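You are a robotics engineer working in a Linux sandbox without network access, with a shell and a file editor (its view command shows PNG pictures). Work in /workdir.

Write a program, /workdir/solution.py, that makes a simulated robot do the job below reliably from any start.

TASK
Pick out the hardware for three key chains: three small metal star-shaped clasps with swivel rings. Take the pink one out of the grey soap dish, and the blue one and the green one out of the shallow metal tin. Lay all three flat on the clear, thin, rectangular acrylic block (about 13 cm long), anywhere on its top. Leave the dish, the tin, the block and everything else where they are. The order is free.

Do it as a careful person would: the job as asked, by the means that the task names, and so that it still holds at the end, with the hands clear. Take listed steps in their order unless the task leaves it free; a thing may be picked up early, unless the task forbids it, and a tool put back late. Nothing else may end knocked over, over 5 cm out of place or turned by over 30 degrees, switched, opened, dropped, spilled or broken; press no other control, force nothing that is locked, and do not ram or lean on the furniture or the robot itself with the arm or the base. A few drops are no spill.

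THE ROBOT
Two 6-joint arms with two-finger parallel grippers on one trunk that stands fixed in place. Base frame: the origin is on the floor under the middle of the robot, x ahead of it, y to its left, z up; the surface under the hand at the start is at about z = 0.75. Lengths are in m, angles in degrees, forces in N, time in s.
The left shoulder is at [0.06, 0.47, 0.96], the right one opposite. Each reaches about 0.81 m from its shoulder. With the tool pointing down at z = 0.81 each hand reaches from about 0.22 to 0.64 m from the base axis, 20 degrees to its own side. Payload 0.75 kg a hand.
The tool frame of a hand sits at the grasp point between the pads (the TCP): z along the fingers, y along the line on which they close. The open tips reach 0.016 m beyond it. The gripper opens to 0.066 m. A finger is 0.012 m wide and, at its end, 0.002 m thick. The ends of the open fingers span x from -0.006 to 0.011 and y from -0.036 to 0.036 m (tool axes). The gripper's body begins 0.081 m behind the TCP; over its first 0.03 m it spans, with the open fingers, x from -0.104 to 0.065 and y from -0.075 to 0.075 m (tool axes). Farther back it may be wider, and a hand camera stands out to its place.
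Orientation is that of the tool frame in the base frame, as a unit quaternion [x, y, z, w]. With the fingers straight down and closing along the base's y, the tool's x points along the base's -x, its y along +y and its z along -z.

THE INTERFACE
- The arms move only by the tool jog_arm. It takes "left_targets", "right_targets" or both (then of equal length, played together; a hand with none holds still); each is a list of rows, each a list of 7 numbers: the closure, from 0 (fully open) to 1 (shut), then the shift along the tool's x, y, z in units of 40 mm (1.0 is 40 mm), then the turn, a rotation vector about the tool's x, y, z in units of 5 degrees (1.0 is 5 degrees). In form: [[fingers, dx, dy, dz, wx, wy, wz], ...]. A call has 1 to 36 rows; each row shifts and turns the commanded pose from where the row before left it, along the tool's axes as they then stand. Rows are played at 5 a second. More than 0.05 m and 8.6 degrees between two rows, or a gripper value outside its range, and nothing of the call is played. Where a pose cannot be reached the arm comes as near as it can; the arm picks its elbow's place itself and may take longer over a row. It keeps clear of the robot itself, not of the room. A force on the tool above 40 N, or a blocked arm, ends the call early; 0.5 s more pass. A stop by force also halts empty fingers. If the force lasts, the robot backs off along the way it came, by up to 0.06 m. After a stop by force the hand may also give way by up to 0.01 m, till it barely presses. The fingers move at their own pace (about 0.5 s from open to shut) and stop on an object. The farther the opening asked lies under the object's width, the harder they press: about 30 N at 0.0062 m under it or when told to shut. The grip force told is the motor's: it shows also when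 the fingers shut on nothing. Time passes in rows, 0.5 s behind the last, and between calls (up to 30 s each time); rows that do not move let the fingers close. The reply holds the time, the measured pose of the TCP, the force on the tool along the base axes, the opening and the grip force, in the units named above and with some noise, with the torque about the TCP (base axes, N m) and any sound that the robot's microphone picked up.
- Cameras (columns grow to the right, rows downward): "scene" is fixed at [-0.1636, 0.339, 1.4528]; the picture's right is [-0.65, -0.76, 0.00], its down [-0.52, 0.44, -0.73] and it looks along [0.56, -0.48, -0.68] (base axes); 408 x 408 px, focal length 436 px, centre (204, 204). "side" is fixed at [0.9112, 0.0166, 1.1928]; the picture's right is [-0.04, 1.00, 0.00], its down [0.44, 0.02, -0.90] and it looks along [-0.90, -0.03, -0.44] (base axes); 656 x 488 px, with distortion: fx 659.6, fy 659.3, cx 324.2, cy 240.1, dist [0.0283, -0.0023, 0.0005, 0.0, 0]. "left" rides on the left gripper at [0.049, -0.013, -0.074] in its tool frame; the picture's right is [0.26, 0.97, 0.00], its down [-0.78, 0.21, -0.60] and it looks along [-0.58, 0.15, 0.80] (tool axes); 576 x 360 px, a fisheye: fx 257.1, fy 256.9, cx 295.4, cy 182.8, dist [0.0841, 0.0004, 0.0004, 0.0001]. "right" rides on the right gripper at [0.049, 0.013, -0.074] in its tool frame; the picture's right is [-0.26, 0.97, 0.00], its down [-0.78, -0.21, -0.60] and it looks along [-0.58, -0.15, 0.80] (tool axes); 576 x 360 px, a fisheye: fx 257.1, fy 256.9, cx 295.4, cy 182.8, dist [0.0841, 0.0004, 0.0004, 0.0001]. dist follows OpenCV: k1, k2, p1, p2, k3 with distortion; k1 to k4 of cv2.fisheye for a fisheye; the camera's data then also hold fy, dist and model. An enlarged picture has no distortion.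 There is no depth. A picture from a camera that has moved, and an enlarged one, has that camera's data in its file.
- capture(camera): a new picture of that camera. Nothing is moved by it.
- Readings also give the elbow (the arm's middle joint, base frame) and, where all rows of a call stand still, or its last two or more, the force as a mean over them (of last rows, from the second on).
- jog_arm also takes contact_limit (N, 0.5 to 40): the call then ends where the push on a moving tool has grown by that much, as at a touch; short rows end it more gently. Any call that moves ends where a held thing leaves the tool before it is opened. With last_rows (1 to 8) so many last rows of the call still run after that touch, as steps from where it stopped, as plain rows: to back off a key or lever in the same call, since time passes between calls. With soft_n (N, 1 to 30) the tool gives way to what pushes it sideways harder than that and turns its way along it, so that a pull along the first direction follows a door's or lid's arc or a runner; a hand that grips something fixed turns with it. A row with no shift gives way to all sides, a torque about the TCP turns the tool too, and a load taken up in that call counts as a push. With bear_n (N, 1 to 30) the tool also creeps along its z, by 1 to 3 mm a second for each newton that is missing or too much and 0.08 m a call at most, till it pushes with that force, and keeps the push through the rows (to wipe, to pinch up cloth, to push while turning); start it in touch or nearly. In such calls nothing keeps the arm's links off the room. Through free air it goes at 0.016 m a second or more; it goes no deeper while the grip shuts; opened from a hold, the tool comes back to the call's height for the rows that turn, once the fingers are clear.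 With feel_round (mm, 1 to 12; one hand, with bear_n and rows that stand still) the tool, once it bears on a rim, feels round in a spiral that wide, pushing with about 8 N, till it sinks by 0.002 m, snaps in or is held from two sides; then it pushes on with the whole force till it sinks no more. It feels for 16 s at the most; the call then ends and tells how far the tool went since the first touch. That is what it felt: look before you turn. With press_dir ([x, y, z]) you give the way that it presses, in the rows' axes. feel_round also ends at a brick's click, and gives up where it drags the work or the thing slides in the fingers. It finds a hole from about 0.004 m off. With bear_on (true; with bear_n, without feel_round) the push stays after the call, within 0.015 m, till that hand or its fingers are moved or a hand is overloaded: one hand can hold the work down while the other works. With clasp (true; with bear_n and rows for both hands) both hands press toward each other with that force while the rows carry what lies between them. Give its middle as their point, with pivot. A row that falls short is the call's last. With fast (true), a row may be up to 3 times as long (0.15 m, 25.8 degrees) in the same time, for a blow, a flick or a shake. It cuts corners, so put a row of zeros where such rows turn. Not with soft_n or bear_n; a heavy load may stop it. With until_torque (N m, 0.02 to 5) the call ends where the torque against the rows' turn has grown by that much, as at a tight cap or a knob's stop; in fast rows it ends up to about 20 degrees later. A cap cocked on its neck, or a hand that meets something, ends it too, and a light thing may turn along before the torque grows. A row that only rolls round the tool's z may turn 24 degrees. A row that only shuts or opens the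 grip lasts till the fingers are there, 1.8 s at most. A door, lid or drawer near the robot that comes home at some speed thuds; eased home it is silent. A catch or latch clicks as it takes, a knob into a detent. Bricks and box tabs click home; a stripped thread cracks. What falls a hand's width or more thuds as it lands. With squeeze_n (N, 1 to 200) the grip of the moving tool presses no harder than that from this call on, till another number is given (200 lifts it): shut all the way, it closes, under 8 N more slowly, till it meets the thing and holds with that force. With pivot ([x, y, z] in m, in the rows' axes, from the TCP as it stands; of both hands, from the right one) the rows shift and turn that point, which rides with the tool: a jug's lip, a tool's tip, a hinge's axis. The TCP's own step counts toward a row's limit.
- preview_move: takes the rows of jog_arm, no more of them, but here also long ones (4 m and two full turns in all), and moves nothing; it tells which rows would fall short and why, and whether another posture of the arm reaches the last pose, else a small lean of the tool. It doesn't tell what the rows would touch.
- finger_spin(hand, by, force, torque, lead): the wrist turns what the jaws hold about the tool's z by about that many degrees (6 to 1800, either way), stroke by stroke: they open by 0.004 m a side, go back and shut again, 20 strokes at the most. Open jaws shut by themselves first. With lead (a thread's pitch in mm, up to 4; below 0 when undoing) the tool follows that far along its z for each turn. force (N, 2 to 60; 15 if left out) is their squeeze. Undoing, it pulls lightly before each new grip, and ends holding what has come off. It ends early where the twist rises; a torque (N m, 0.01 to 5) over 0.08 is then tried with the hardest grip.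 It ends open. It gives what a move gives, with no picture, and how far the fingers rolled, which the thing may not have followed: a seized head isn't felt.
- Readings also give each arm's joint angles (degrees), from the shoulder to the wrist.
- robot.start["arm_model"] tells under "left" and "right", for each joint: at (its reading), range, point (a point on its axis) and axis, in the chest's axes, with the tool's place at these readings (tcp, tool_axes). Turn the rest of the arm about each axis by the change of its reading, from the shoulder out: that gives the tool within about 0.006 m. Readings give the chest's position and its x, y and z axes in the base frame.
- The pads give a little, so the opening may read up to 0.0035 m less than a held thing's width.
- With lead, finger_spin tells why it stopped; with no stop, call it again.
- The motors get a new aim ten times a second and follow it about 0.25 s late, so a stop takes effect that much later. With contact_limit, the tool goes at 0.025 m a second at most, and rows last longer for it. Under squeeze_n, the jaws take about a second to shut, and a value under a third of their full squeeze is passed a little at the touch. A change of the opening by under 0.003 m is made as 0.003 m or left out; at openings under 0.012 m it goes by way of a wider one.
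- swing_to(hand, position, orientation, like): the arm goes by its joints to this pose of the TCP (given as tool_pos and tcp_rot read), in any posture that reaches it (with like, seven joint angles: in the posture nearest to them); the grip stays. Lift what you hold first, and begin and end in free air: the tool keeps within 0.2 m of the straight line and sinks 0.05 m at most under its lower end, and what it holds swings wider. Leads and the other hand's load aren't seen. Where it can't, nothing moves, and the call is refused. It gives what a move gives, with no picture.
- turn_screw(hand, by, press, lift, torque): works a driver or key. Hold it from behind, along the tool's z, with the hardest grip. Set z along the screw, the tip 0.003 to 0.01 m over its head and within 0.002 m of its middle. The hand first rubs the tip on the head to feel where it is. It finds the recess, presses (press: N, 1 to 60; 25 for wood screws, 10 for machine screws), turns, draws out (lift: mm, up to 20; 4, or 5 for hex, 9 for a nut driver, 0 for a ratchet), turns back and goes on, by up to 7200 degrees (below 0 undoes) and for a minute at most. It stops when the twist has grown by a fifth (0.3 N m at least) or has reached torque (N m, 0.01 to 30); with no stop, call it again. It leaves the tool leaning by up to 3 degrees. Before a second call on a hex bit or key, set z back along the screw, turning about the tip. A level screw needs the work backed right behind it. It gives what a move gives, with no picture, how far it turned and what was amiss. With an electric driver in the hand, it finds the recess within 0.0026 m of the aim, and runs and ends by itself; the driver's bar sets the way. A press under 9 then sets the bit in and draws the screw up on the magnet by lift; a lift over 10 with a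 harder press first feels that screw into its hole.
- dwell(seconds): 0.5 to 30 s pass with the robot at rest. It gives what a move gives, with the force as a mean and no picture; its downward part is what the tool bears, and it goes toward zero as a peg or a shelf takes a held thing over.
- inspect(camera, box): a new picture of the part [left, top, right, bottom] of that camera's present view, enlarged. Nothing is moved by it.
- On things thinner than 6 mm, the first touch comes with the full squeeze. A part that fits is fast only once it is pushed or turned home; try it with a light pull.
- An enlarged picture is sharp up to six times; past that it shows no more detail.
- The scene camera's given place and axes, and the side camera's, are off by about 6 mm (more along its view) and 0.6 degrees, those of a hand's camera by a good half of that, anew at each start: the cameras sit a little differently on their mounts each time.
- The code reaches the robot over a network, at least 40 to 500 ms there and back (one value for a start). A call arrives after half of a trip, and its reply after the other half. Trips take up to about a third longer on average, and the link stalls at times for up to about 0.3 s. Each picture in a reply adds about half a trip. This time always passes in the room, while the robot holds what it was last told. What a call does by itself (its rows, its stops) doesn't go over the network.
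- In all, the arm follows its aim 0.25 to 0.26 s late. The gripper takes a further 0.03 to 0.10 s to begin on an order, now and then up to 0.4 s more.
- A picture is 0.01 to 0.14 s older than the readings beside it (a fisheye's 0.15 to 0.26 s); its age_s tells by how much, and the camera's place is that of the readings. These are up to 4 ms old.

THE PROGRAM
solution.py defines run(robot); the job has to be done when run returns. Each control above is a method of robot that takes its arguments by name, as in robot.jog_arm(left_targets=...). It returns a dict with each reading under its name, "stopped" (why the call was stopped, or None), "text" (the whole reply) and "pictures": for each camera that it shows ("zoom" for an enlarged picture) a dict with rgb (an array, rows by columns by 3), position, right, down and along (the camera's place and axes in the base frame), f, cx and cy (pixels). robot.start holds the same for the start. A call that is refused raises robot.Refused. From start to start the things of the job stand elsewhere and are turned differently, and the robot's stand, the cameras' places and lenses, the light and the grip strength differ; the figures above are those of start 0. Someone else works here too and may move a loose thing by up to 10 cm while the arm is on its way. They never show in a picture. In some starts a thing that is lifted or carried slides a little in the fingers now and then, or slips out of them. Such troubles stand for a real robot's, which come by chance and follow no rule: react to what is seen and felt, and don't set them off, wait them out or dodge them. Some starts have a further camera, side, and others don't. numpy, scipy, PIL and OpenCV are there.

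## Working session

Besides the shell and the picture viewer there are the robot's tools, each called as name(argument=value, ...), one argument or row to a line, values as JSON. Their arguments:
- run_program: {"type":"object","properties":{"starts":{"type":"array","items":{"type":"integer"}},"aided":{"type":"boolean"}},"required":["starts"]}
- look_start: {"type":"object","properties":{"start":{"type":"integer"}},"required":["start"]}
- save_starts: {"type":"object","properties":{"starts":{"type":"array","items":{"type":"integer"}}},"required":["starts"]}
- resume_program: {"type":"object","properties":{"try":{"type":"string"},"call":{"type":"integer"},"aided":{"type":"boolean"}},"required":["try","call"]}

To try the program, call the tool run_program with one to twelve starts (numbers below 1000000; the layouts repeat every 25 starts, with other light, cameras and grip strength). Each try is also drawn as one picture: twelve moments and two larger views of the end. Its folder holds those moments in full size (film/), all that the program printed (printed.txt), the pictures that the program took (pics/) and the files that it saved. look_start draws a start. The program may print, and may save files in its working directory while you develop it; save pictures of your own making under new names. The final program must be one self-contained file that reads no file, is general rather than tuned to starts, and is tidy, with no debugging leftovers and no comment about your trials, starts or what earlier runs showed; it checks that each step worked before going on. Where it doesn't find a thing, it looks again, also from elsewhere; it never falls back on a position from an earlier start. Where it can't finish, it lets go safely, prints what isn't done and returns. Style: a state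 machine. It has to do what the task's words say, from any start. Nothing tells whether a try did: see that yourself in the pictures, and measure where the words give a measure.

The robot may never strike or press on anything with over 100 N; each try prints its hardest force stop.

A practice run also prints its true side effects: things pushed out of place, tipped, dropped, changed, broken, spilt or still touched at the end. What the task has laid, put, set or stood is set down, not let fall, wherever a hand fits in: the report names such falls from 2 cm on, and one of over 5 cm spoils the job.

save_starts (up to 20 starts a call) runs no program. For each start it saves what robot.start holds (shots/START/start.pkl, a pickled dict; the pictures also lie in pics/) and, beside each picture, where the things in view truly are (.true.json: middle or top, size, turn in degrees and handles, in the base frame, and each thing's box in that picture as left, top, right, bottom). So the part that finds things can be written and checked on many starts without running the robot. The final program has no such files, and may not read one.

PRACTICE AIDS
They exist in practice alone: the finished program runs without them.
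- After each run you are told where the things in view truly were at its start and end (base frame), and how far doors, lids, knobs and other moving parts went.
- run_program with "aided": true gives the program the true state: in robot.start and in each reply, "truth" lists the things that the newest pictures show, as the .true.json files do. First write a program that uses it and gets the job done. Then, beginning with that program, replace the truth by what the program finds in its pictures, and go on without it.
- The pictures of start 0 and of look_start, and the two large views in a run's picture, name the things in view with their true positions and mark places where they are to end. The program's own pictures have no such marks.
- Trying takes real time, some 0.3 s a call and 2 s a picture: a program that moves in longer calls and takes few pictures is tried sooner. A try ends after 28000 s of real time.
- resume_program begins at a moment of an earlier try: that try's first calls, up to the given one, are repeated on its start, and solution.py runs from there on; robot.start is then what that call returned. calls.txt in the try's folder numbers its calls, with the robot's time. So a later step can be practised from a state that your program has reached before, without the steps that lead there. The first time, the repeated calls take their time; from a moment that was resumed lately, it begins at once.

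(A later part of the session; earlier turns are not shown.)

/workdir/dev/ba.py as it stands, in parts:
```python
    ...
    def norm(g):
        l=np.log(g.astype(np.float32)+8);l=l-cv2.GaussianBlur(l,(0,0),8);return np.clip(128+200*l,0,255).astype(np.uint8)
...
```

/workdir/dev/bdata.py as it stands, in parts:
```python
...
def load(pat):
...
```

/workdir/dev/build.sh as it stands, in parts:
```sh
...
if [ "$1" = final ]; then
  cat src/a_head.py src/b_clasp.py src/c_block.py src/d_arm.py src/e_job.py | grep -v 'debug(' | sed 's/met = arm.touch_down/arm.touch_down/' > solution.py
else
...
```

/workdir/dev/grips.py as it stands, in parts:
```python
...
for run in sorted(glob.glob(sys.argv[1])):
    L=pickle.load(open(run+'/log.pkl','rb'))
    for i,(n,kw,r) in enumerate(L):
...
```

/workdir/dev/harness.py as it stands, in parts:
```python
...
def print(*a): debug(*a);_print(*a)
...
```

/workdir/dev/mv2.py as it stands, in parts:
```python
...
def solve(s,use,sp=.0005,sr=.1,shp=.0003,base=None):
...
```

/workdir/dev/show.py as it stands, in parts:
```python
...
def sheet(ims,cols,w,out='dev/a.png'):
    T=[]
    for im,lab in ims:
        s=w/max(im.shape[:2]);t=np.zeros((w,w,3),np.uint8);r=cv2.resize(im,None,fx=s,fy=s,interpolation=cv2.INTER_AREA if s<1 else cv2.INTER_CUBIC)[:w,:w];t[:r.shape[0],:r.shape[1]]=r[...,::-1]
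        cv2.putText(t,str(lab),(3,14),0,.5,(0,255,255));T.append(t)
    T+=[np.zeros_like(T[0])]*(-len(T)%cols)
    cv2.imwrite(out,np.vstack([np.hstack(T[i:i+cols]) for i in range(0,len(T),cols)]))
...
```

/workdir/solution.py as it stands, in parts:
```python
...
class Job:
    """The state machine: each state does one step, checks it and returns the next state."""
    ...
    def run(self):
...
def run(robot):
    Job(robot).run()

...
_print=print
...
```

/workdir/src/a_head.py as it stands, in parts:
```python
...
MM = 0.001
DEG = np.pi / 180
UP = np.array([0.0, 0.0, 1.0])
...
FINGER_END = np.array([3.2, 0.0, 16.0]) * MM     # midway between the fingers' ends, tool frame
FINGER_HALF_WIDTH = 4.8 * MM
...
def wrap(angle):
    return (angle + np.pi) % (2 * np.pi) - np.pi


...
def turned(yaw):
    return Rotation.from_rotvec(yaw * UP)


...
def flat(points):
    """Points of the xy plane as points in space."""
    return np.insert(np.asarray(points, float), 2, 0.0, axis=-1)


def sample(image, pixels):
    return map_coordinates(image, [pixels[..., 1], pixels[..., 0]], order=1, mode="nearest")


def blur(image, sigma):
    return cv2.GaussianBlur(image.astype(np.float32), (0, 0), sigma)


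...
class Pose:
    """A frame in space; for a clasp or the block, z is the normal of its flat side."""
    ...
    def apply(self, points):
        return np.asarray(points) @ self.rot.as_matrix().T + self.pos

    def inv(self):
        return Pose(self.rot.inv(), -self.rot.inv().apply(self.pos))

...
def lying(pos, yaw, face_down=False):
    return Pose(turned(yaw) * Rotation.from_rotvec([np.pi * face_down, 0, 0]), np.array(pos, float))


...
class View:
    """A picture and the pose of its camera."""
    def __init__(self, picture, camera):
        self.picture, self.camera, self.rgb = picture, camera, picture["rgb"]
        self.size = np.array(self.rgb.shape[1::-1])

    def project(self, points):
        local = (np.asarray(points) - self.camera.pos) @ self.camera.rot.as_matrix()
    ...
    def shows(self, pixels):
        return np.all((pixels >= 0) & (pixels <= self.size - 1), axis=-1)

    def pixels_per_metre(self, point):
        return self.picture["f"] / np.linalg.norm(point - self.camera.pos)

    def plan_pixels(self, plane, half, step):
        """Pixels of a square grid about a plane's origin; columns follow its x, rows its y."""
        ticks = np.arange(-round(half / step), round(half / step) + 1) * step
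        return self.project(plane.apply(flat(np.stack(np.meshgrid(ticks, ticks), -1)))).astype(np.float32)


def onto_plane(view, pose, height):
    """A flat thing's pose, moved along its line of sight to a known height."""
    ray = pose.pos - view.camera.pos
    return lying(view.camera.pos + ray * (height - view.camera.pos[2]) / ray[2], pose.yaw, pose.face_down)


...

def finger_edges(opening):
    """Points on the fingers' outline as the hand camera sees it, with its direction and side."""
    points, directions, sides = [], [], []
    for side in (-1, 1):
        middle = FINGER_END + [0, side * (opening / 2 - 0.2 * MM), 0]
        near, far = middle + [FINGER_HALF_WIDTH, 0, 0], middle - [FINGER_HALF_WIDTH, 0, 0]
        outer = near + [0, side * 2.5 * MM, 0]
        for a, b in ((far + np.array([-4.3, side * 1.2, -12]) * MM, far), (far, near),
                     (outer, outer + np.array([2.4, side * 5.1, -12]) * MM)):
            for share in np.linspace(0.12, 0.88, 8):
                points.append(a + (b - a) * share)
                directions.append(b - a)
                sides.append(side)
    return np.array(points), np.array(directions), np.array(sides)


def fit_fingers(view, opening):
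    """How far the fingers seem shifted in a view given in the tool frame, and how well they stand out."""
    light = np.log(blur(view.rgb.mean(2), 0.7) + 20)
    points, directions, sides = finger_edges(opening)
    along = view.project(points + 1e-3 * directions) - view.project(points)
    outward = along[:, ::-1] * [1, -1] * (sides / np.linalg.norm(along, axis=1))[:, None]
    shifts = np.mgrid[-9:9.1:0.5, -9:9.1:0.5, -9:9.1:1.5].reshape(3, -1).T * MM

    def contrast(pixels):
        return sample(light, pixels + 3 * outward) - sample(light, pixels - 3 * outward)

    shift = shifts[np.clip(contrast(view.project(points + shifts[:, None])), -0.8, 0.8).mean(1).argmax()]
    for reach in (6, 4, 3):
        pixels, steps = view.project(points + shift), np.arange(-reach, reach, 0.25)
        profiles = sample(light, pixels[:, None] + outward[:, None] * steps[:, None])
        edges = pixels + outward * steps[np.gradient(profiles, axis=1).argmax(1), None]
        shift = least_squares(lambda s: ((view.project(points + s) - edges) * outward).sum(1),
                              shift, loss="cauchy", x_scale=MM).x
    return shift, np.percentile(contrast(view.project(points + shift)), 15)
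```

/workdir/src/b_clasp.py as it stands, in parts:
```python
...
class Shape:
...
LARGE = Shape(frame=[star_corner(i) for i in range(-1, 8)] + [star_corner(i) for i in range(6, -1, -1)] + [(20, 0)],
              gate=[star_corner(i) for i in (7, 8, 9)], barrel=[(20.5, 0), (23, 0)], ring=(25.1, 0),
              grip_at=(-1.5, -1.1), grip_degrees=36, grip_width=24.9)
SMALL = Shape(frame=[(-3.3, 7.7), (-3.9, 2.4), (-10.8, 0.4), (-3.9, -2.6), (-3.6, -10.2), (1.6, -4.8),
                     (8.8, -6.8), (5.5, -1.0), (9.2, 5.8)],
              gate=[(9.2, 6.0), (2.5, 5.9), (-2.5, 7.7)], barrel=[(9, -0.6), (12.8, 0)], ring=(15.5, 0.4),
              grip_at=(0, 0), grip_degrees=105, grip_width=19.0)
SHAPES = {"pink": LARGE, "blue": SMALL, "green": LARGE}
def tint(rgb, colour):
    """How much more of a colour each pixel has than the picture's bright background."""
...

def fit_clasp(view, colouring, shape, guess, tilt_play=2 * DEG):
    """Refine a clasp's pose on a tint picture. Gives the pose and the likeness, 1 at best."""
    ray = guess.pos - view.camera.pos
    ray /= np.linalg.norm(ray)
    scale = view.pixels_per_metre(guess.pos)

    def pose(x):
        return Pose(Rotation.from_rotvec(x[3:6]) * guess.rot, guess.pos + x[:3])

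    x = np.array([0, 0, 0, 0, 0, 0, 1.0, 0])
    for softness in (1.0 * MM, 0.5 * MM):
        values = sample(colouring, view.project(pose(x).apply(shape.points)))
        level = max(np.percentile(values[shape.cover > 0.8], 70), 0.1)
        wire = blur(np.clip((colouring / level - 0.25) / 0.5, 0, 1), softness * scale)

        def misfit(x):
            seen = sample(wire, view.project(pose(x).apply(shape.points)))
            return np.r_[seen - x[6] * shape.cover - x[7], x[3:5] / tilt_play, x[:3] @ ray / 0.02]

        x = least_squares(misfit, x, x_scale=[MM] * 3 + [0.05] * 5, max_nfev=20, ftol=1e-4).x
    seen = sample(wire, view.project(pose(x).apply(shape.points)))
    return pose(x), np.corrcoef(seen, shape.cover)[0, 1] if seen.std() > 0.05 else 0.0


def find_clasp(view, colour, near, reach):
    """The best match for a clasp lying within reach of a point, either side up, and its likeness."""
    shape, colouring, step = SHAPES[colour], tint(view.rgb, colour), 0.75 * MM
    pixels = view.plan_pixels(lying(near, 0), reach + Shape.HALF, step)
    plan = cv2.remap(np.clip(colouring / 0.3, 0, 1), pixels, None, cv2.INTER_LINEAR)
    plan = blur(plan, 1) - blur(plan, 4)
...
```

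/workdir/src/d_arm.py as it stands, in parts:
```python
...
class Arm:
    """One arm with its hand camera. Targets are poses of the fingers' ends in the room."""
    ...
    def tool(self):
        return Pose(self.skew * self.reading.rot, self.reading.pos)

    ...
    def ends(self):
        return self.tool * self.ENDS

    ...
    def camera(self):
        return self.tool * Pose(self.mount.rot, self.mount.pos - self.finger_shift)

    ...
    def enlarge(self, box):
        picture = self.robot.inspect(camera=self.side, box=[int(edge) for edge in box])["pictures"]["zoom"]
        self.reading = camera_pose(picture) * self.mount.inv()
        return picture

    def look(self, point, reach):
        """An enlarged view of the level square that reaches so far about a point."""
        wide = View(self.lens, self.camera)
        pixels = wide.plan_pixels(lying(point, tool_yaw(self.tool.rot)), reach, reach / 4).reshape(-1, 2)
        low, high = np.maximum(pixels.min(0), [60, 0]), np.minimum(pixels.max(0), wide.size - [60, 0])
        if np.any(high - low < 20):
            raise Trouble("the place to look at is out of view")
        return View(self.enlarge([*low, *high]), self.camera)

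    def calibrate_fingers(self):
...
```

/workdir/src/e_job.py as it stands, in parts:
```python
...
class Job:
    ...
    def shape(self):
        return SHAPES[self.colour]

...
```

View /workdir/dev/a.png

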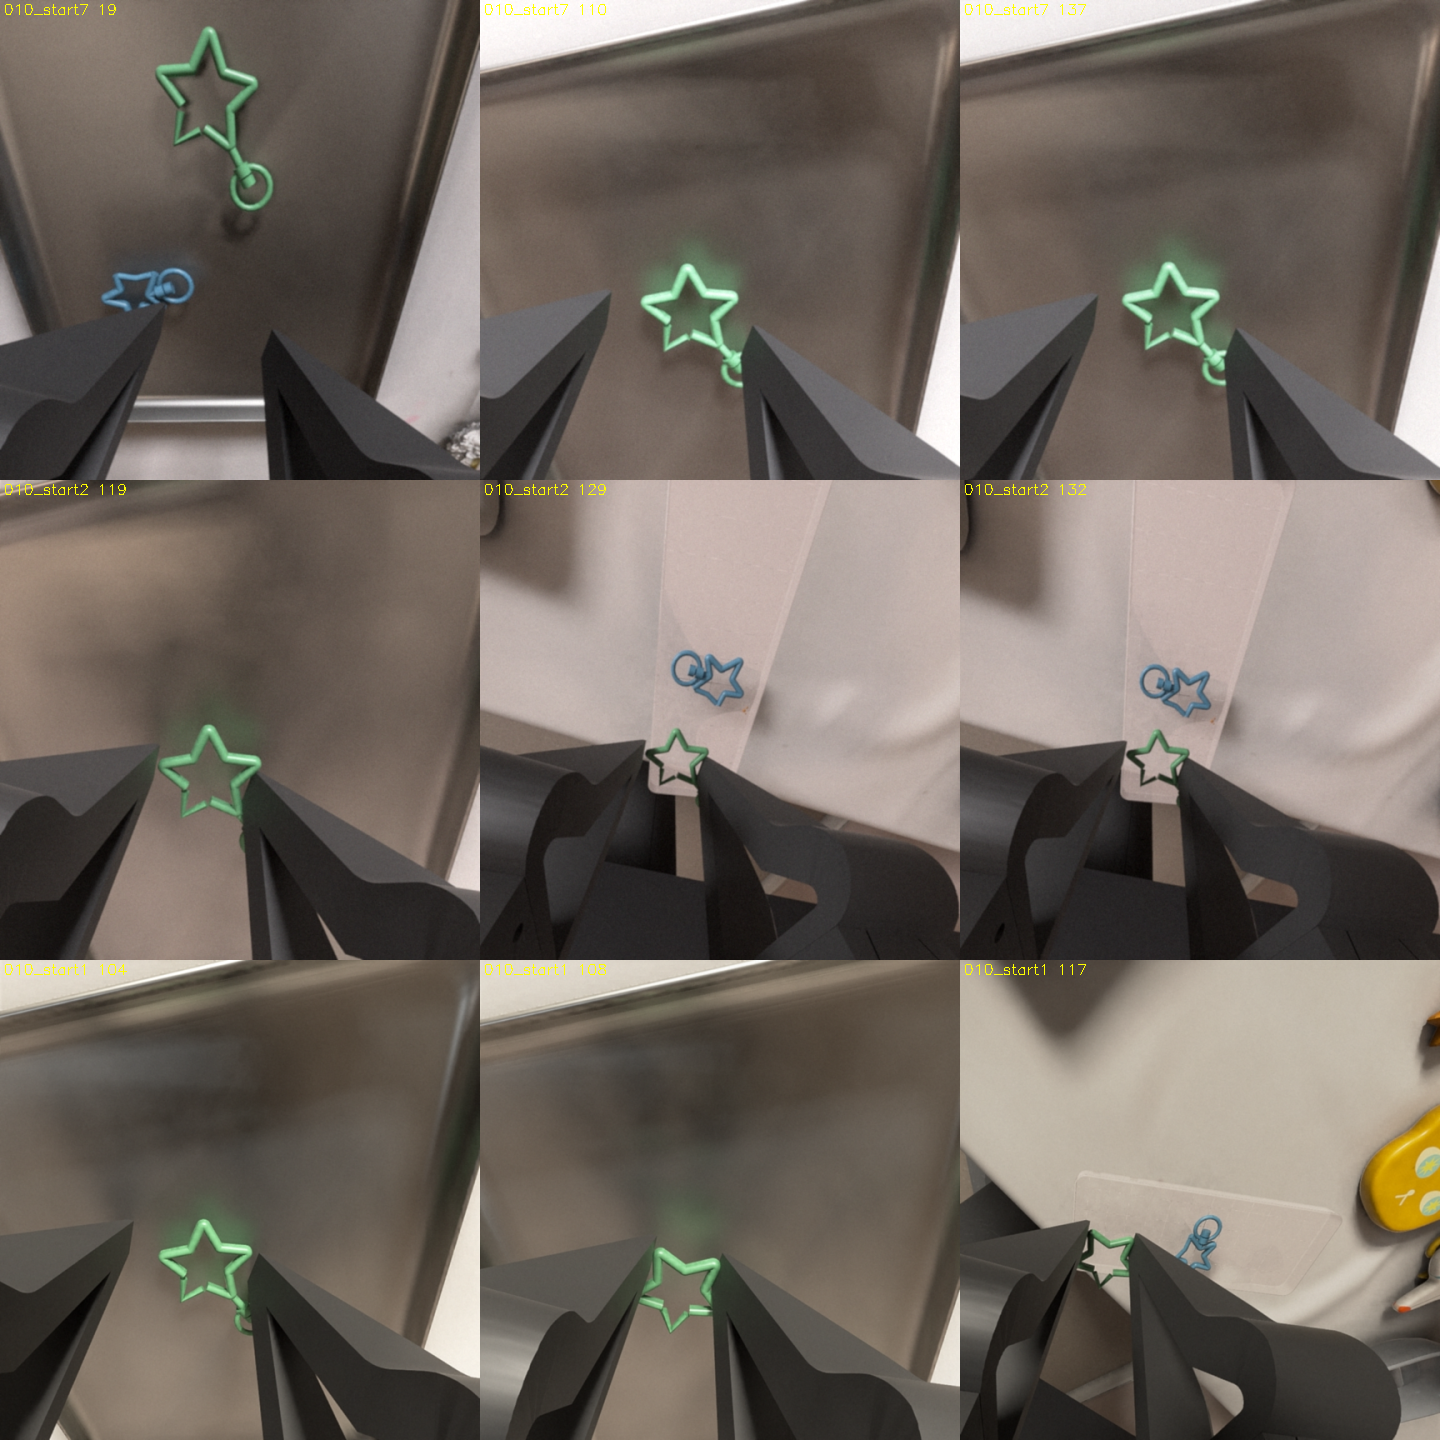

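```bash
cd /workdir && cp solution.py dev/v010.py && cat > dev/replay.py <<'EOF'
# replays logged runs with the code version that made them, and records the vision calls
import pickle,sys,glob,builtins
src=open(sys.argv[1]).read();exec(src)
out=[]
class Fake:
    class Refused(Exception): pass
    def __init__(s,L): s.L=[e for e in L if e[0]!='note'];s.i=0;s.start=L[0][2];s.log=s.L[:1]
    def __getattr__(s,name):
        def call(**kw):
            s.i+=1;assert s.L[s.i][0]==name,(s.i,name);s.log.append(s.L[s.i]);return s.L[s.i][2]
        return call
P=lambda p:(p.rot.as_quat(),p.pos)
def rec(kind,view,**kw):
    a=job.arm;out.append(dict(kw,kind=kind,run=run_,index=SPY.i,picture=view.picture,camera=P(view.camera),ends=P(a.ends),width=a.width,side=a.side))
_fc=find_clasp
def find_clasp(view,colour,near,reach,*a):
    r=_fc(view,colour,near,reach,*a);rec('find',view,colour=colour,near=near,reach=reach,pose=P(r[0]),likeness=r[1]);return r
_sh=Job.see_held
def sh(self,view):
    before=P(self.held);_sh(self,view);rec('held',view,colour=self.colour,held=before,after=P(self.held))
Job.see_held=sh
_mb=match_block
def match_block(view,guess,reach,yaws,pull=0.):
    r=_mb(view,guess,reach,yaws,pull)
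    if pull: rec('hover',view,guess=P(guess),pose=P(r[0]),laid={c:P(p) for c,p in job.laid.items()})
    return r
for run_ in sorted(glob.glob(sys.argv[2])):
    SPY=Fake(pickle.load(open(run_+'/log.pkl','rb')));job=Job(SPY)
    try: job.run()
    except Exception as e: _print('replay stopped',run_,repr(e))
    _print(run_,len(out))
pickle.dump(out,open(sys.argv[3],'wb'))
EOF
time python3 dev/replay.py dev/v010.py 'runs/010*' dev/calls010.pkl 2>&1 | grep -v clasp: 
```

```text
All three clasps lie on the block.
runs/010_start1 66
All three clasps lie on the block.
runs/010_start2 136
All three clasps lie on the block.
runs/010_start36 198
Not on the block: pink
runs/010_start7 343
All three clasps lie on the block.
runs/010_start8 409
real	3m15.795s
user	5m22.359s
sys	0m1.709s
```

```bash
cd /workdir && python3 - <<'EOF'
p='src/a_head.py';s=open(p).read()
s=s.replace('''        self.size = np.array(self.rgb.shape[1::-1])
''','''        self.size = np.array(self.rgb.shape[1::-1])
        self.clear = np.ones(self.rgb.shape[:2], np.float32)     # 0 where a finger is in the way
''')
s=s.replace('''    def pixels_per_metre(self, point):''','''    def hide(self, corners):
        cv2.fillConvexPoly(self.clear, cv2.convexHull(np.round(self.project(corners)).astype(np.int32)), 0)

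    def pixels_per_metre(self, point):''')
old=s[s.index("def finger_edges(opening):"):s.index("def fit_fingers(")]
s=s.replace(old,'''def finger_outline(opening, side, length):
    """The corners of a finger's outline as the hand camera sees it, up to a length from its end."""
    middle = FINGER_END + [0, side * (opening / 2 - 0.2 * MM), 0]
    near, far = middle + [FINGER_HALF_WIDTH, 0, 0], middle - [FINGER_HALF_WIDTH, 0, 0]
    outer = near + [0, side * 2.5 * MM, 0]
    return np.array([far + length * np.array([-0.358, side * 0.1, -1]), far, near,
                     outer, outer + length * np.array([0.2, side * 0.425, -1])])


def finger_edges(opening):
    """Points on the fingers' outline, with its direction there and their side."""
    points, directions, sides = [], [], []
    for side in (-1, 1):
        corners = finger_outline(opening, side, 12 * MM)
        for a, b in corners[[[0, 1], [1, 2], [3, 4]]]:
            for share in np.linspace(0.12, 0.88, 8):
                points.append(a + (b - a) * share)
                directions.append(b - a)
                sides.append(side)
    return np.array(points), np.array(directions), np.array(sides)


''')
open(p,'w').write(s)

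p='src/d_arm.py';s=open(p).read()
s=s.replace('''        return View(self.enlarge([*low, *high]), self.camera)
''','''        view = View(self.enlarge([*low, *high]), self.camera)
        for side in (-1, 1):
            view.hide(self.tool.apply(finger_outline(self.width, side, 0.04)))
        return view
''')
open(p,'w').write(s)

p='src/b_clasp.py';s=open(p).read()
old=s[s.index("    x = np.array([0, 0, 0, 0, 0, 0, 1.0, 0])"):s.index("def find_clasp(")]
s=s.replace(old,'''    x = np.array([0, 0, 0, 0, 0, 0, 1.0, 0])
    for softness in (1.0 * MM, 0.5 * MM):
        pixels = view.project(pose(x).apply(shape.points))
        shown = view.shows(pixels) & (sample(view.clear, pixels) > 0.99)
        if shown.mean() < 0.35:
            return guess, 0.0
        points, cover = shape.points[shown], shape.cover[shown]
        level = max(np.percentile(sample(colouring, pixels[shown][cover > 0.8]), 65), 0.06)
        wire = blur(np.clip((colouring / level - 0.25) / 0.5, 0, 1), softness * scale)

        def misfit(x):
            seen = sample(wire, view.project(pose(x).apply(points)))
            return np.r_[seen - x[6] * cover - x[7], x[3:5] / tilt_play, x[:3] @ ray / 0.02, 15 * (x[6] - 0.9)]

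        x = least_squares(misfit, x, x_scale=[MM] * 3 + [0.05] * 5, max_nfev=20, ftol=1e-4).x
    seen = sample(wire, view.project(pose(x).apply(points)))
    return pose(x), np.corrcoef(seen, cover)[0, 1] * shown.mean() ** 0.25 if seen.std() > 0.05 else 0.0


''')
open(p,'w').write(s)
EOF
cat > dev/tv.py <<'EOF'
import pickle,sys,time
sys.path.insert(0,'dev');from show import sheet
exec(''.join(open(f'src/{f}.py').read() for f in('a_head','b_clasp','c_block','d_arm')))
U=lambda p:Pose(Rotation.from_quat(p[0]),p[1])
def mk(c):
    v=View(c['picture'],U(c['camera']));tool=U(c['ends'])*Arm.ENDS.inv()
    for s in(-1,1): v.hide(tool.apply(finger_outline(c['width'],s,.04)))
    return v
def draw(v,colour,pose,half=110):
    im=(255*(v.rgb/255.)**.8).astype(np.uint8).copy();k=3
    c=np.clip(v.project(pose.pos),half,575-half).astype(int)
    im=cv2.resize(im,None,fx=k,fy=k,interpolation=cv2.INTER_CUBIC)
    cs,_=cv2.findContours((v.clear<.5).astype(np.uint8),cv2.RETR_LIST,cv2.CHAIN_APPROX_SIMPLE);cv2.drawContours(im,[q*k for q in cs],-1,(255,255,0),1)
    for q in v.project(pose.apply(SHAPES[colour].wire[::3])): cv2.circle(im,tuple(((q+.5)*k).astype(int).tolist()),1,(255,0,0),-1)
    return im[(c[1]-half)*k:(c[1]+half)*k,(c[0]-half)*k:(c[0]+half)*k]
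if __name__=='__main__':
    C=pickle.load(open('dev/calls010.pkl','rb'));ims=[]
    for c in C:
        if c['kind']=='find' and c['reach']<.06 and (c['likeness']<.8 or c['index']%7==0):
            v=mk(c);p,l=find_clasp(v,c['colour'],c['near'],c['reach']);o=U(c['pose'])
            print(c['run'][9:],c['index'],c['colour'],'old %.2f new %.2f'%(c['likeness'],l),np.round((p.pos-o.pos)*1000,1),round(wrap(p.yaw-o.yaw)/DEG),p.face_down)
            if c['likeness']<.72 or l<.8: ims.append((draw(v,c['colour'],p),f"{c['run'][9:]} {c['index']} {l:.2f}"))
    sheet(ims[:20],5,310)
EOF
python3 dev/tv.py
```

```text
start1 28 blue old 0.97 new 0.97 [-0.  -0.  -0.1] 0 False
start1 84 green old 0.97 new 0.97 [-0. -0. -0.] 0 False
start1 104 green old 0.74 new 0.82 [-0.1 -0.5 -0.9] 0 False
start1 147 pink old 0.97 new 0.97 [-0.  -0.   0.1] 0 False
start1 168 pink old 0.97 new 0.97 [-0. -0.  0.] 0 False
start2 42 blue old 0.97 new 0.97 [-0. -0. -0.] 0 False
start2 161 pink old 0.97 new 0.97 [-0.  0. -0.] 0 False
start36 28 blue old 0.97 new 0.97 [0. 0. 0.] 0 False
start36 147 pink old 0.97 new 0.97 [-0. -0.  0.] 0 False
start36 168 pink old 0.80 new 0.91 [0.1 0.  0.3] 1 False
start7 19 blue old 0.49 new 0.48 [-1.1 -3.  -7.5] -3 True
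start7 42 blue old 0.97 new 0.97 [-0. -0. -0.] 0 False
start7 105 green old 0.97 new 0.96 [0.  0.  0.1] 0 False
start7 110 green old 0.56 new 0.62 [0.  0.1 0.3] 1 False
start7 126 green old 0.97 new 0.97 [-0.  -0.  -0.1] 0 False
start7 137 green old 0.15 new 0.58 [ 2.5 41.6 74.3] -137 False
start7 147 green old 0.97 new 0.97 [-0.  0. -0.] 0 False
start7 210 pink old 0.97 new 0.97 [-0. -0.  0.] 0 False
start7 259 pink old 0.95 new 0.95 [ 0. -0.  0.] 0 False
start7 280 pink old 0.93 new 0.93 [-0.  0.  0.] 0 False
start7 290 pink old 0.71 new 0.85 [ 0.1 -0.  -0.2] 0 False
start7 301 pink old 0.94 new 0.95 [-0.   0.   0.1] 0 False
start7 318 pink old 0.76 new 0.85 [-0.2  0.3  1. ] 1 False
start7 336 pink old 0.95 new 0.95 [-0.  0. -0.] 0 False
start7 385 pink old 0.91 new 0.94 [ 0. -0. -0.] 0 False
start7 391 pink old 0.75 new 0.87 [0.  0.  0.1] 1 False
start8 21 blue old 0.97 new 0.97 [0. 0. 0.] 0 False
start8 42 blue old 0.98 new 0.98 [-0.  0.  0.] 0 False
start8 91 green old 0.98 new 0.98 [-0.   0.   0.1] 0 False
start8 154 pink old 0.98 new 0.98 [ 0. -0.  0.] 0 False
start8 175 pink old 0.95 new 0.97 [0.  0.  0.1] 0 False
start8 188 pink old 0.79 new 0.91 [ 0.1 -0.   0.1] 1 False
```

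View /workdir/dev/a.png

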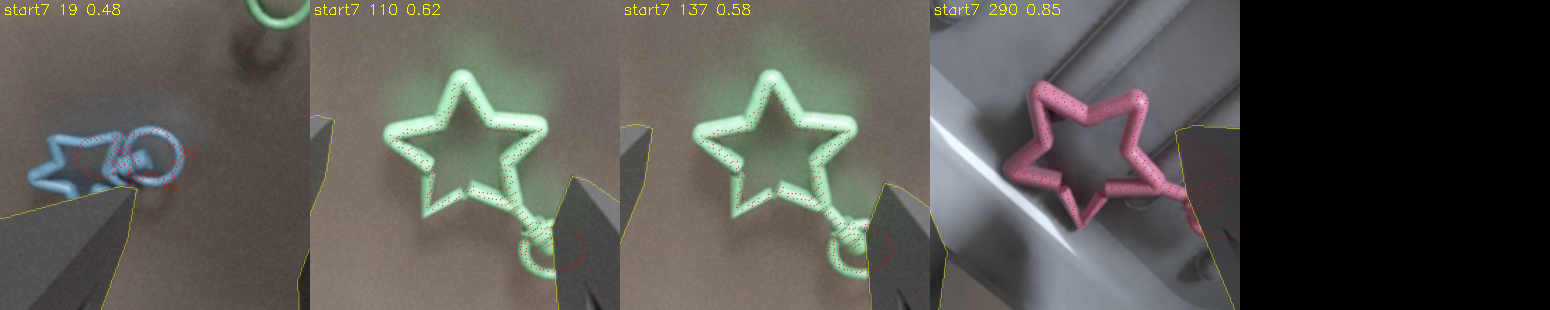

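```bash
cd /workdir && python3 - <<'EOF'
p='src/b_clasp.py';s=open(p).read()
old=s[s.index("def fit_clasp("):s.index("def find_clasp(")]
s=s.replace(old,'''def set_apart(rgb, wire_pixels, other_pixels):
    """A picture that is 1 on a wire and 0 around it, by the blend of colours that parts them best here."""
    light = blur(rgb, 0.8)
    wire, other = (light[tuple(np.round(pixels).astype(int).T[::-1])] for pixels in (wire_pixels, other_pixels))
    blend = np.linalg.solve(np.cov(wire.T) + np.cov(other.T) + 9 * np.eye(3), wire.mean(0) - other.mean(0))
    low, high = np.median(other @ blend), np.median(wire @ blend)
    return (light @ blend - low) / max(high - low, 1e-6)


def fit_clasp(view, colouring, shape, guess, tilt_play=2 * DEG):
    """Refine a clasp's pose, first on its tint and then free of its reflection. Gives pose and likeness, 1 at best."""
    ray = guess.pos - view.camera.pos
    ray /= np.linalg.norm(ray)
    scale = view.pixels_per_metre(guess.pos)

    def pose(x):
        return Pose(Rotation.from_rotvec(x[3:6]) * guess.rot, guess.pos + x[:3])

    x = np.array([0, 0, 0, 0, 0, 0, 1.0, 0])
    for softness, by_tint in ((1.0 * MM, True), (0.7 * MM, False), (0.5 * MM, False)):
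        pixels = view.project(pose(x).apply(shape.points))
        shown = view.shows(pixels) & (sample(view.clear, pixels) > 0.99)
        points, pixels, cover = shape.points[shown], pixels[shown], shape.cover[shown]
        level = np.percentile(sample(colouring, pixels[cover > 0.8]), 70) if shown.mean() > 0.35 else 0.0
        if level < 0.04 and not (by_tint and shown.mean() > 0.35):
            return guess, 0.0
        if by_tint:
            wire = colouring / max(level, 0.1)
        else:
            wire = set_apart(view.rgb, pixels[cover > 0.8], pixels[cover < 0.1])
        wire = blur(np.clip((wire - 0.25) / 0.5, 0, 1), softness * scale)

        def misfit(x):
            seen = sample(wire, view.project(pose(x).apply(points)))
            return np.r_[seen - x[6] * cover - x[7], x[3:5] / tilt_play, x[:3] @ ray / 0.02, 15 * (x[6] - 0.9)]

        x = least_squares(misfit, x, x_scale=[MM] * 3 + [0.05] * 5, max_nfev=15, ftol=1e-3).x
    seen = sample(wire, view.project(pose(x).apply(points)))
    return pose(x), np.corrcoef(seen, cover)[0, 1] * shown.mean() ** 0.25 if seen.std() > 0.05 else 0.0


''')
open(p,'w').write(s)
EOF
cat > dev/tv2.py <<'EOF'
import sys;sys.path.insert(0,'dev')
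from tv import *
C=pickle.load(open('dev/calls010.pkl','rb'));ims=[];F=[];T=[];t=time.time()
for k,c in enumerate(C):
    if c['kind']=='find' and k%2==int(sys.argv[1]):
        v=mk(c);p,l=find_clasp(v,c['colour'],c['near'],c['reach']);o=U(c['pose'])
        if c['likeness']<.45 and c['reach']>.06: F.append((round(l,2),round(c['likeness'],2),c['colour'],c['run'][9:],c['index']));continue
        d=(p.pos-o.pos)*1000;T.append((c['colour'],c['reach'],l,d[2]))
        if l<.88 or abs(wrap(p.yaw-o.yaw))>3*DEG or c['likeness']<.7:
            print(c['run'][9:],c['index'],c['colour'],'old %.2f new %.2f'%(c['likeness'],l),np.round(d,1),round(wrap(p.yaw-o.yaw)/DEG),p.face_down)
print(sorted(F)[::-1][:5],len(F),time.time()-t)
for col in SHAPES:
    for r in(.012,.025,.075):
        a=np.array([x[2:] for x in T if x[0]==col and x[1]==r]);print(col,r,len(a),np.round(np.median(a,0),2),np.round(a.std(0),2))
EOF
export OMP_NUM_THREADS=1 OPENBLAS_NUM_THREADS=1; python3 dev/tv2.py 0 > /tmp/o0 & python3 dev/tv2.py 1 > /tmp/o1; wait; cat /tmp/o0 /tmp/o1
```

```text
start1 104 green old 0.74 new 0.84 [-0.  -0.3 -0.5] 0 False
start7 290 pink old 0.71 new 0.86 [ 0.2 -0.2 -0.6] 1 False
start7 318 pink old 0.76 new 0.86 [-0.2  0.2  0.8] 1 False
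start7 391 pink old 0.75 new 0.88 [ 0.1 -0.1 -0.3] 1 False
[(np.float64(0.35), 0.0, 'blue', 'start8', 13), (np.float64(0.32), np.float64(0.31), 'blue', 'start7', 39), (0.0, np.float64(0.29), 'blue', 'start1', 23), (0.0, np.float64(0.25), 'green', 'start7', 39), (0.0, np.float64(0.24), 'pink', 'start2', 169)] 34 53.04125428199768
pink 0.012 11 [ 0.91 -0.02] [0.04 0.37]
pink 0.025 32 [0.97 0.05] [0.02 0.09]
pink 0.075 1 [ 0.98 -0.34] [0. 0.]
blue 0.012 5 [0.97 0.04] [0.01 0.13]
blue 0.025 24 [ 0.98 -0.26] [0.   0.13]
blue 0.075 17 [0.97 0.78] [0.   0.25]
green 0.012 5 [ 0.89 -0.23] [0.04 0.3 ]
green 0.025 14 [ 0.97 -0.03] [0.   0.13]
green 0.075 8 [ 0.97 -0.43] [0.   0.19]
start7 19 blue old 0.49 new 0.48 [-0.5 -0.4 -1.4] 0 False
start7 110 green old 0.56 new 0.91 [0.8 3.8 6. ] 0 False
start7 137 green old 0.15 new 0.92 [ 3.4 45.9 80.9] -138 False
start8 10 blue old 0.50 new 0.80 [ 18.4  -5.8 -32.2] -2 False
start8 16 blue old 0.87 new 0.86 [ 1.5  0.8 -2.6] 1 False
[(0.0, np.float64(0.27), 'pink', 'start1', 137), (0.0, np.float64(0.26), 'pink', 'start36', 133), (0.0, np.float64(0.26), 'pink', 'start2', 151), (0.0, np.float64(0.25), 'pink', 'start2', 149), (0.0, np.float64(0.24), 'pink', 'start8', 166)] 27 53.45730113983154
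pink 0.012 5 [0.92 0.21] [0.02 0.33]
pink 0.025 32 [ 0.97 -0.04] [0.02 0.17]
pink 0.075 3 [ 0.97 -0.23] [0.   0.22]
blue 0.012 5 [ 0.97 -0.08] [0.01 0.18]
blue 0.025 24 [ 0.98 -0.25] [0.1  0.33]
blue 0.075 15 [0.97 0.69] [0.   0.37]
green 0.012 7 [0.92 0.12] [2.000e-02 2.807e+01]
green 0.025 14 [0.97 0.14] [0.   0.13]
green 0.075 12 [ 0.97 -0.  ] [0.   0.32]
```

```bash
cd /workdir && cat > dev/tv3.py <<'EOF'
import sys;sys.path.insert(0,'dev')
from tv import *
C=pickle.load(open('dev/calls010.pkl','rb'));ims=[];last=None
for k,c in enumerate(C):
    if c['kind']=='held':
        v=mk(c);ends=U(c['ends']);sh=SHAPES[c['colour']];t=time.time()
        held=last[1] if last and last[0]==(c['run'],c['colour']) else U(c['held'])
        col=tint(v.rgb,c['colour']);e=ends*held
        fits=[fit_clasp(v,col,sh,Pose(turned(turn*DEG)*e.rot,e.pos+shift),15*DEG) for turn in(0,-20,20) for shift in np.outer([0,-3,3],ends.rot.apply([MM,0,0]))]
        p,l=max(fits,key=lambda f:f[1]);h=ends.inv()*p;g=h*sh.grip
        if l>.62: last=((c['run'],c['colour']),h)
        print(c['run'][9:],c['index'],c['colour'],c['width'],'%.2f'%l,sum(f[1]>l-.03 for f in fits),np.round(g.pos*1000,1),np.round(h.rot.apply(UP)[:2]/DEG),round(wrap(2*g.yaw+np.pi)/2/DEG),round(time.time()-t,1))
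        if l<.84: ims.append((draw(v,c['colour'],p),f"{c['run'][9:]} {c['index']} {l:.2f}"))
sheet(ims[:15],5,310)
EOF
export OMP_NUM_THREADS=1 OPENBLAS_NUM_THREADS=1; python3 dev/tv3.py
```

```text
start1 50 blue 0.0194 0.96 9 [-1.4  0.1 -0.4] [ 3. -0.] 0 0.6
start1 59 blue 0.0194 0.95 9 [-1.7  0.  -0.1] [ 4. -0.] 0 0.5
start1 108 green 0.0178 0.27 2 [  9.7  -3.  -17.6] [-38.  -1.] -15 0.8
start1 117 green 0.0178 0.75 1 [-8.4 -1.5 -2.8] [ 1. -1.] -20 0.3
start1 120 green 0.0178 0.77 6 [-8.4 -1.4 -2.9] [2. 2.] -20 0.6
start1 184 pink 0.0254 0.95 7 [ 0.1 -0.2 -0.8] [3. 2.] -2 0.7
start1 192 pink 0.0254 0.95 7 [ 0.4 -0.1 -1.1] [2. 0.] -2 0.7
start1 195 pink 0.0254 0.94 7 [ 0.5 -0.1 -1.2] [2. 0.] -2 0.7
start2 62 blue 0.0192 0.96 8 [ 1.2  0.1 -0.7] [1. 1.] 7 0.7
start2 70 blue 0.0192 0.96 9 [ 1.1  0.1 -0.5] [2. 3.] 7 0.6
start2 119 green 0.0254 0.86 7 [ 0.8 -0.1 -1.5] [ 2. -1.] 1 0.7
start2 129 green 0.0254 0.86 7 [ 0.  -0.1 -0.2] [ 2. -1.] 2 0.5
start2 132 green 0.0254 0.87 7 [ 0.2 -0.1 -0.8] [ 2. -0.] 1 0.5
start2 195 pink 0.0254 0.87 8 [ 0.6 -0.3 -2. ] [2. 2.] 1 0.6
start2 205 pink 0.0254 0.86 8 [ 0.4 -0.2 -1.8] [2. 1.] 1 0.5
start36 48 blue 0.0195 0.96 8 [-0.5  0.1 -0.7] [4. 1.] 2 0.6
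start36 61 blue 0.0192 0.95 9 [-0.7  0.  -0.5] [4. 2.] 2 0.5
start36 112 green 0.0253 0.86 6 [-0.9 -0.1 -1.7] [3. 0.] -3 0.5
start36 122 green 0.0253 0.87 7 [-1.4 -0.1 -1.1] [3. 0.] -3 0.5
start36 180 pink 0.0253 0.87 8 [ 0.6 -0.3 -2.1] [1. 2.] 1 0.5
start36 190 pink 0.0253 0.86 8 [ 0.3 -0.2 -1.7] [1. 2.] 1 0.5
start7 66 blue 0.0194 0.89 8 [-1.2 -0.   0.2] [ 2. -1.] 0 0.6
start7 75 blue 0.0194 0.95 7 [-1.3 -0.1  0.5] [4. 1.] 1 0.6
start7 170 green 0.0255 0.95 4 [ 0.6  0.1 -0.8] [-1. -0.] -3 0.7
start7 180 green 0.0255 0.94 7 [ 0.4  0.  -0.5] [-0. -0.] -3 0.7
start7 183 green 0.0255 0.94 7 [ 0.4  0.  -0.6] [-0. -0.] -3 0.7
start7 243 pink 0.0251 0.95 6 [ 1.9 -0.  -1.5] [ 3. -0.] -6 0.7
start8 58 blue 0.0195 0.96 9 [-0.7  0.2 -0.5] [3. 1.] 2 0.6
start8 65 blue 0.0195 0.95 9 [-1.   0.2 -0.3] [3. 1.] 2 0.5
start8 117 green 0.0253 0.87 7 [-1.2  0.  -1.5] [ 2. -0.] -3 0.6
start8 125 green 0.0253 0.85 9 [-2.   0.1 -0.4] [4. 2.] -2 0.6
start8 128 green 0.0253 0.85 8 [-2.2  0.1 -0. ] [5. 3.] -1 0.5
start8 192 pink 0.0253 0.87 8 [-0.6 -0.3 -1.9] [2. 1.] -2 0.5
start8 202 pink 0.0253 0.86 8 [-0.7 -0.2 -1.8] [2. 0.] -2 0.5
```

View /workdir/dev/a.png

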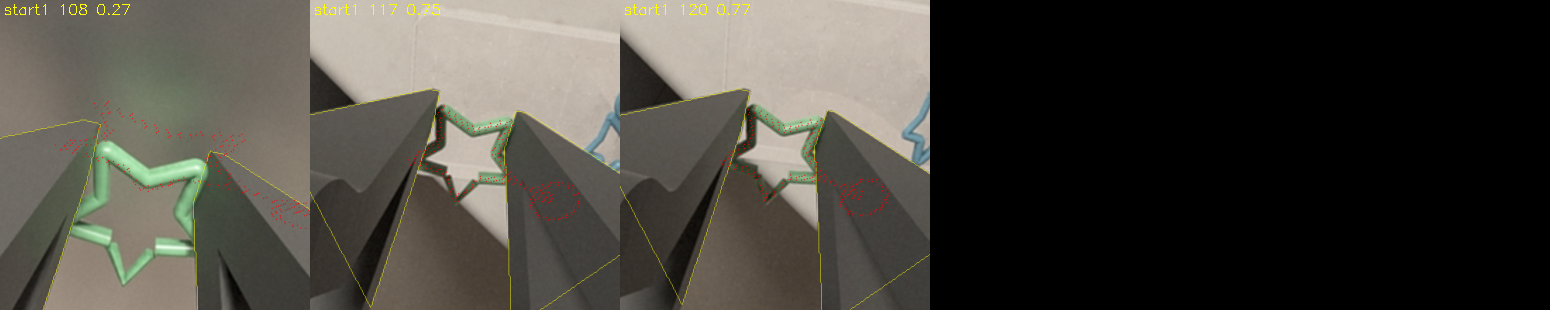

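```bash
cd /workdir && cat > dev/tg.py <<'EOF'
import sys;sys.path.insert(0,'dev')
from tv import *
C=pickle.load(open('dev/calls010.pkl','rb'));ims=[]
G={LARGE:[((-1.5,-1.1),36,24.9),((10.9,0),0,41.4),((.6,1.8),72,24.9),((-1.5,1.1),144,24.9)],SMALL:[((0,0),105,19),((5,.4),0,34),((-.5,-2),70,19.5)]}
for k,c in enumerate(C):
    if c['kind']=='find' and c['reach']>.1 and c['likeness']>.62:
        v=mk(c);sh=SHAPES[c['colour']];p=onto_plane(v,U(c['pose']),.758)
        light=np.log(blur(v.rgb,1)+20)
        px=v.plan_pixels(p,.05,.0005);plan=cv2.remap(light,px,None,1);im=cv2.remap(v.rgb,px,None,1);im=cv2.resize((255*(im/255)**.7).astype(np.uint8),None,fx=2,fy=2)
        own=cv2.dilate(np.pad(sh.mask[::2,::2],30),np.ones((9,9)))>.1
        gr=np.sqrt(sum((g**2).sum(-1) for g in np.gradient(blur(plan,1.5),axis=(0,1))))*2
        ring=cv2.dilate(own.astype(np.uint8),np.ones((5,5)))>own
        ref=np.median(plan[ring],0);dev=np.linalg.norm(plan-ref,axis=-1)
        out=[]
        for at,ang,w in G[sh]:
            g=lying(flat(at)*MM,ang*DEG);r=[]
            for s in(-1,1):
                pts=g.apply(flat(np.mgrid[w/2+4:w/2+16,-7:7.1].reshape(2,-1).T*[s,1]*MM))[:,:2]/.0005+100
                ok=sample(own.astype(float),pts)<.01
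                r.append((np.percentile(sample(dev,pts)[ok],85),np.percentile(sample(gr,pts)[ok],85)))
                cv2.polylines(im,[cv2.convexHull((pts*2).astype(np.int32))],True,[(255,0,0),(0,255,0),(0,0,255),(255,255,0)][len(out)])
            out.append(np.max(r,0))
        print(c['run'][9:],c['index'],c['colour'],'dev',np.round(np.array(out)[:,0],2),'grad',np.round(np.array(out)[:,1],3))
        ims.append((im,f"{c['run'][9:]} {c['index']}"))
sheet(ims[:24],6,260)
EOF
python3 dev/tg.py
```

```text
start1 8 blue dev [0.08 0.44 0.08] grad [0.023 0.214 0.023]
start1 78 green dev [0.27 0.17 0.27 0.52] grad [0.037 0.015 0.106 0.105]
start1 142 pink dev [0.6  1.52 0.81 0.53] grad [0.104 0.208 0.178 0.222]
start2 8 blue dev [0.15 0.3  0.15] grad [0.015 0.134 0.014]
start2 22 blue dev [0.08 0.19 0.12] grad [0.031 0.073 0.031]
start2 89 green dev [0.32 0.22 0.31 0.34] grad [0.036 0.026 0.075 0.069]
start2 154 pink dev [0.47 1.29 0.68 0.38] grad [0.082 0.202 0.144 0.132]
start36 8 blue dev [0.11 0.36 0.1 ] grad [0.016 0.187 0.013]
start36 82 green dev [0.3  0.21 0.3  0.42] grad [0.035 0.02  0.094 0.084]
start36 138 pink dev [0.52 1.35 0.72 0.44] grad [0.081 0.194 0.145 0.143]
start7 8 blue dev [0.09 0.29 0.06] grad [0.03  0.124 0.031]
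start7 22 blue dev [0.35 0.37 0.38] grad [0.13  0.017 0.118]
start7 93 green dev [0.28 0.2  0.26 0.63] grad [0.033 0.024 0.134 0.124]
start7 114 green dev [0.21 0.12 0.16 0.43] grad [0.031 0.02  0.078 0.082]
start7 141 green dev [0.21 0.09 0.19 0.45] grad [0.035 0.023 0.082 0.083]
start7 203 pink dev [0.56 1.2  0.75 0.45] grad [0.116 0.172 0.174 0.21 ]
start7 247 pink dev [1.01 1.23 0.96 0.61] grad [0.212 0.261 0.172 0.259]
start7 272 pink dev [0.97 1.23 0.91 0.6 ] grad [0.294 0.277 0.321 0.319]
start7 295 pink dev [1.06 1.34 0.99 0.62] grad [0.32  0.274 0.328 0.325]
start7 324 pink dev [1.03 1.31 0.94 0.63] grad [0.32  0.263 0.326 0.322]
start7 348 pink dev [1.04 1.38 0.97 0.65] grad [0.342 0.277 0.323 0.326]
start7 373 pink dev [1.02 1.36 0.96 0.63] grad [0.338 0.276 0.326 0.331]
start8 16 blue dev [0.16 0.43 0.14] grad [0.041 0.174 0.055]
start8 85 green dev [0.24 0.25 0.22 0.19] grad [0.04  0.04  0.058 0.06 ]
start8 151 pink dev [0.55 1.09 0.68 0.47] grad [0.097 0.156 0.149 0.148]
```

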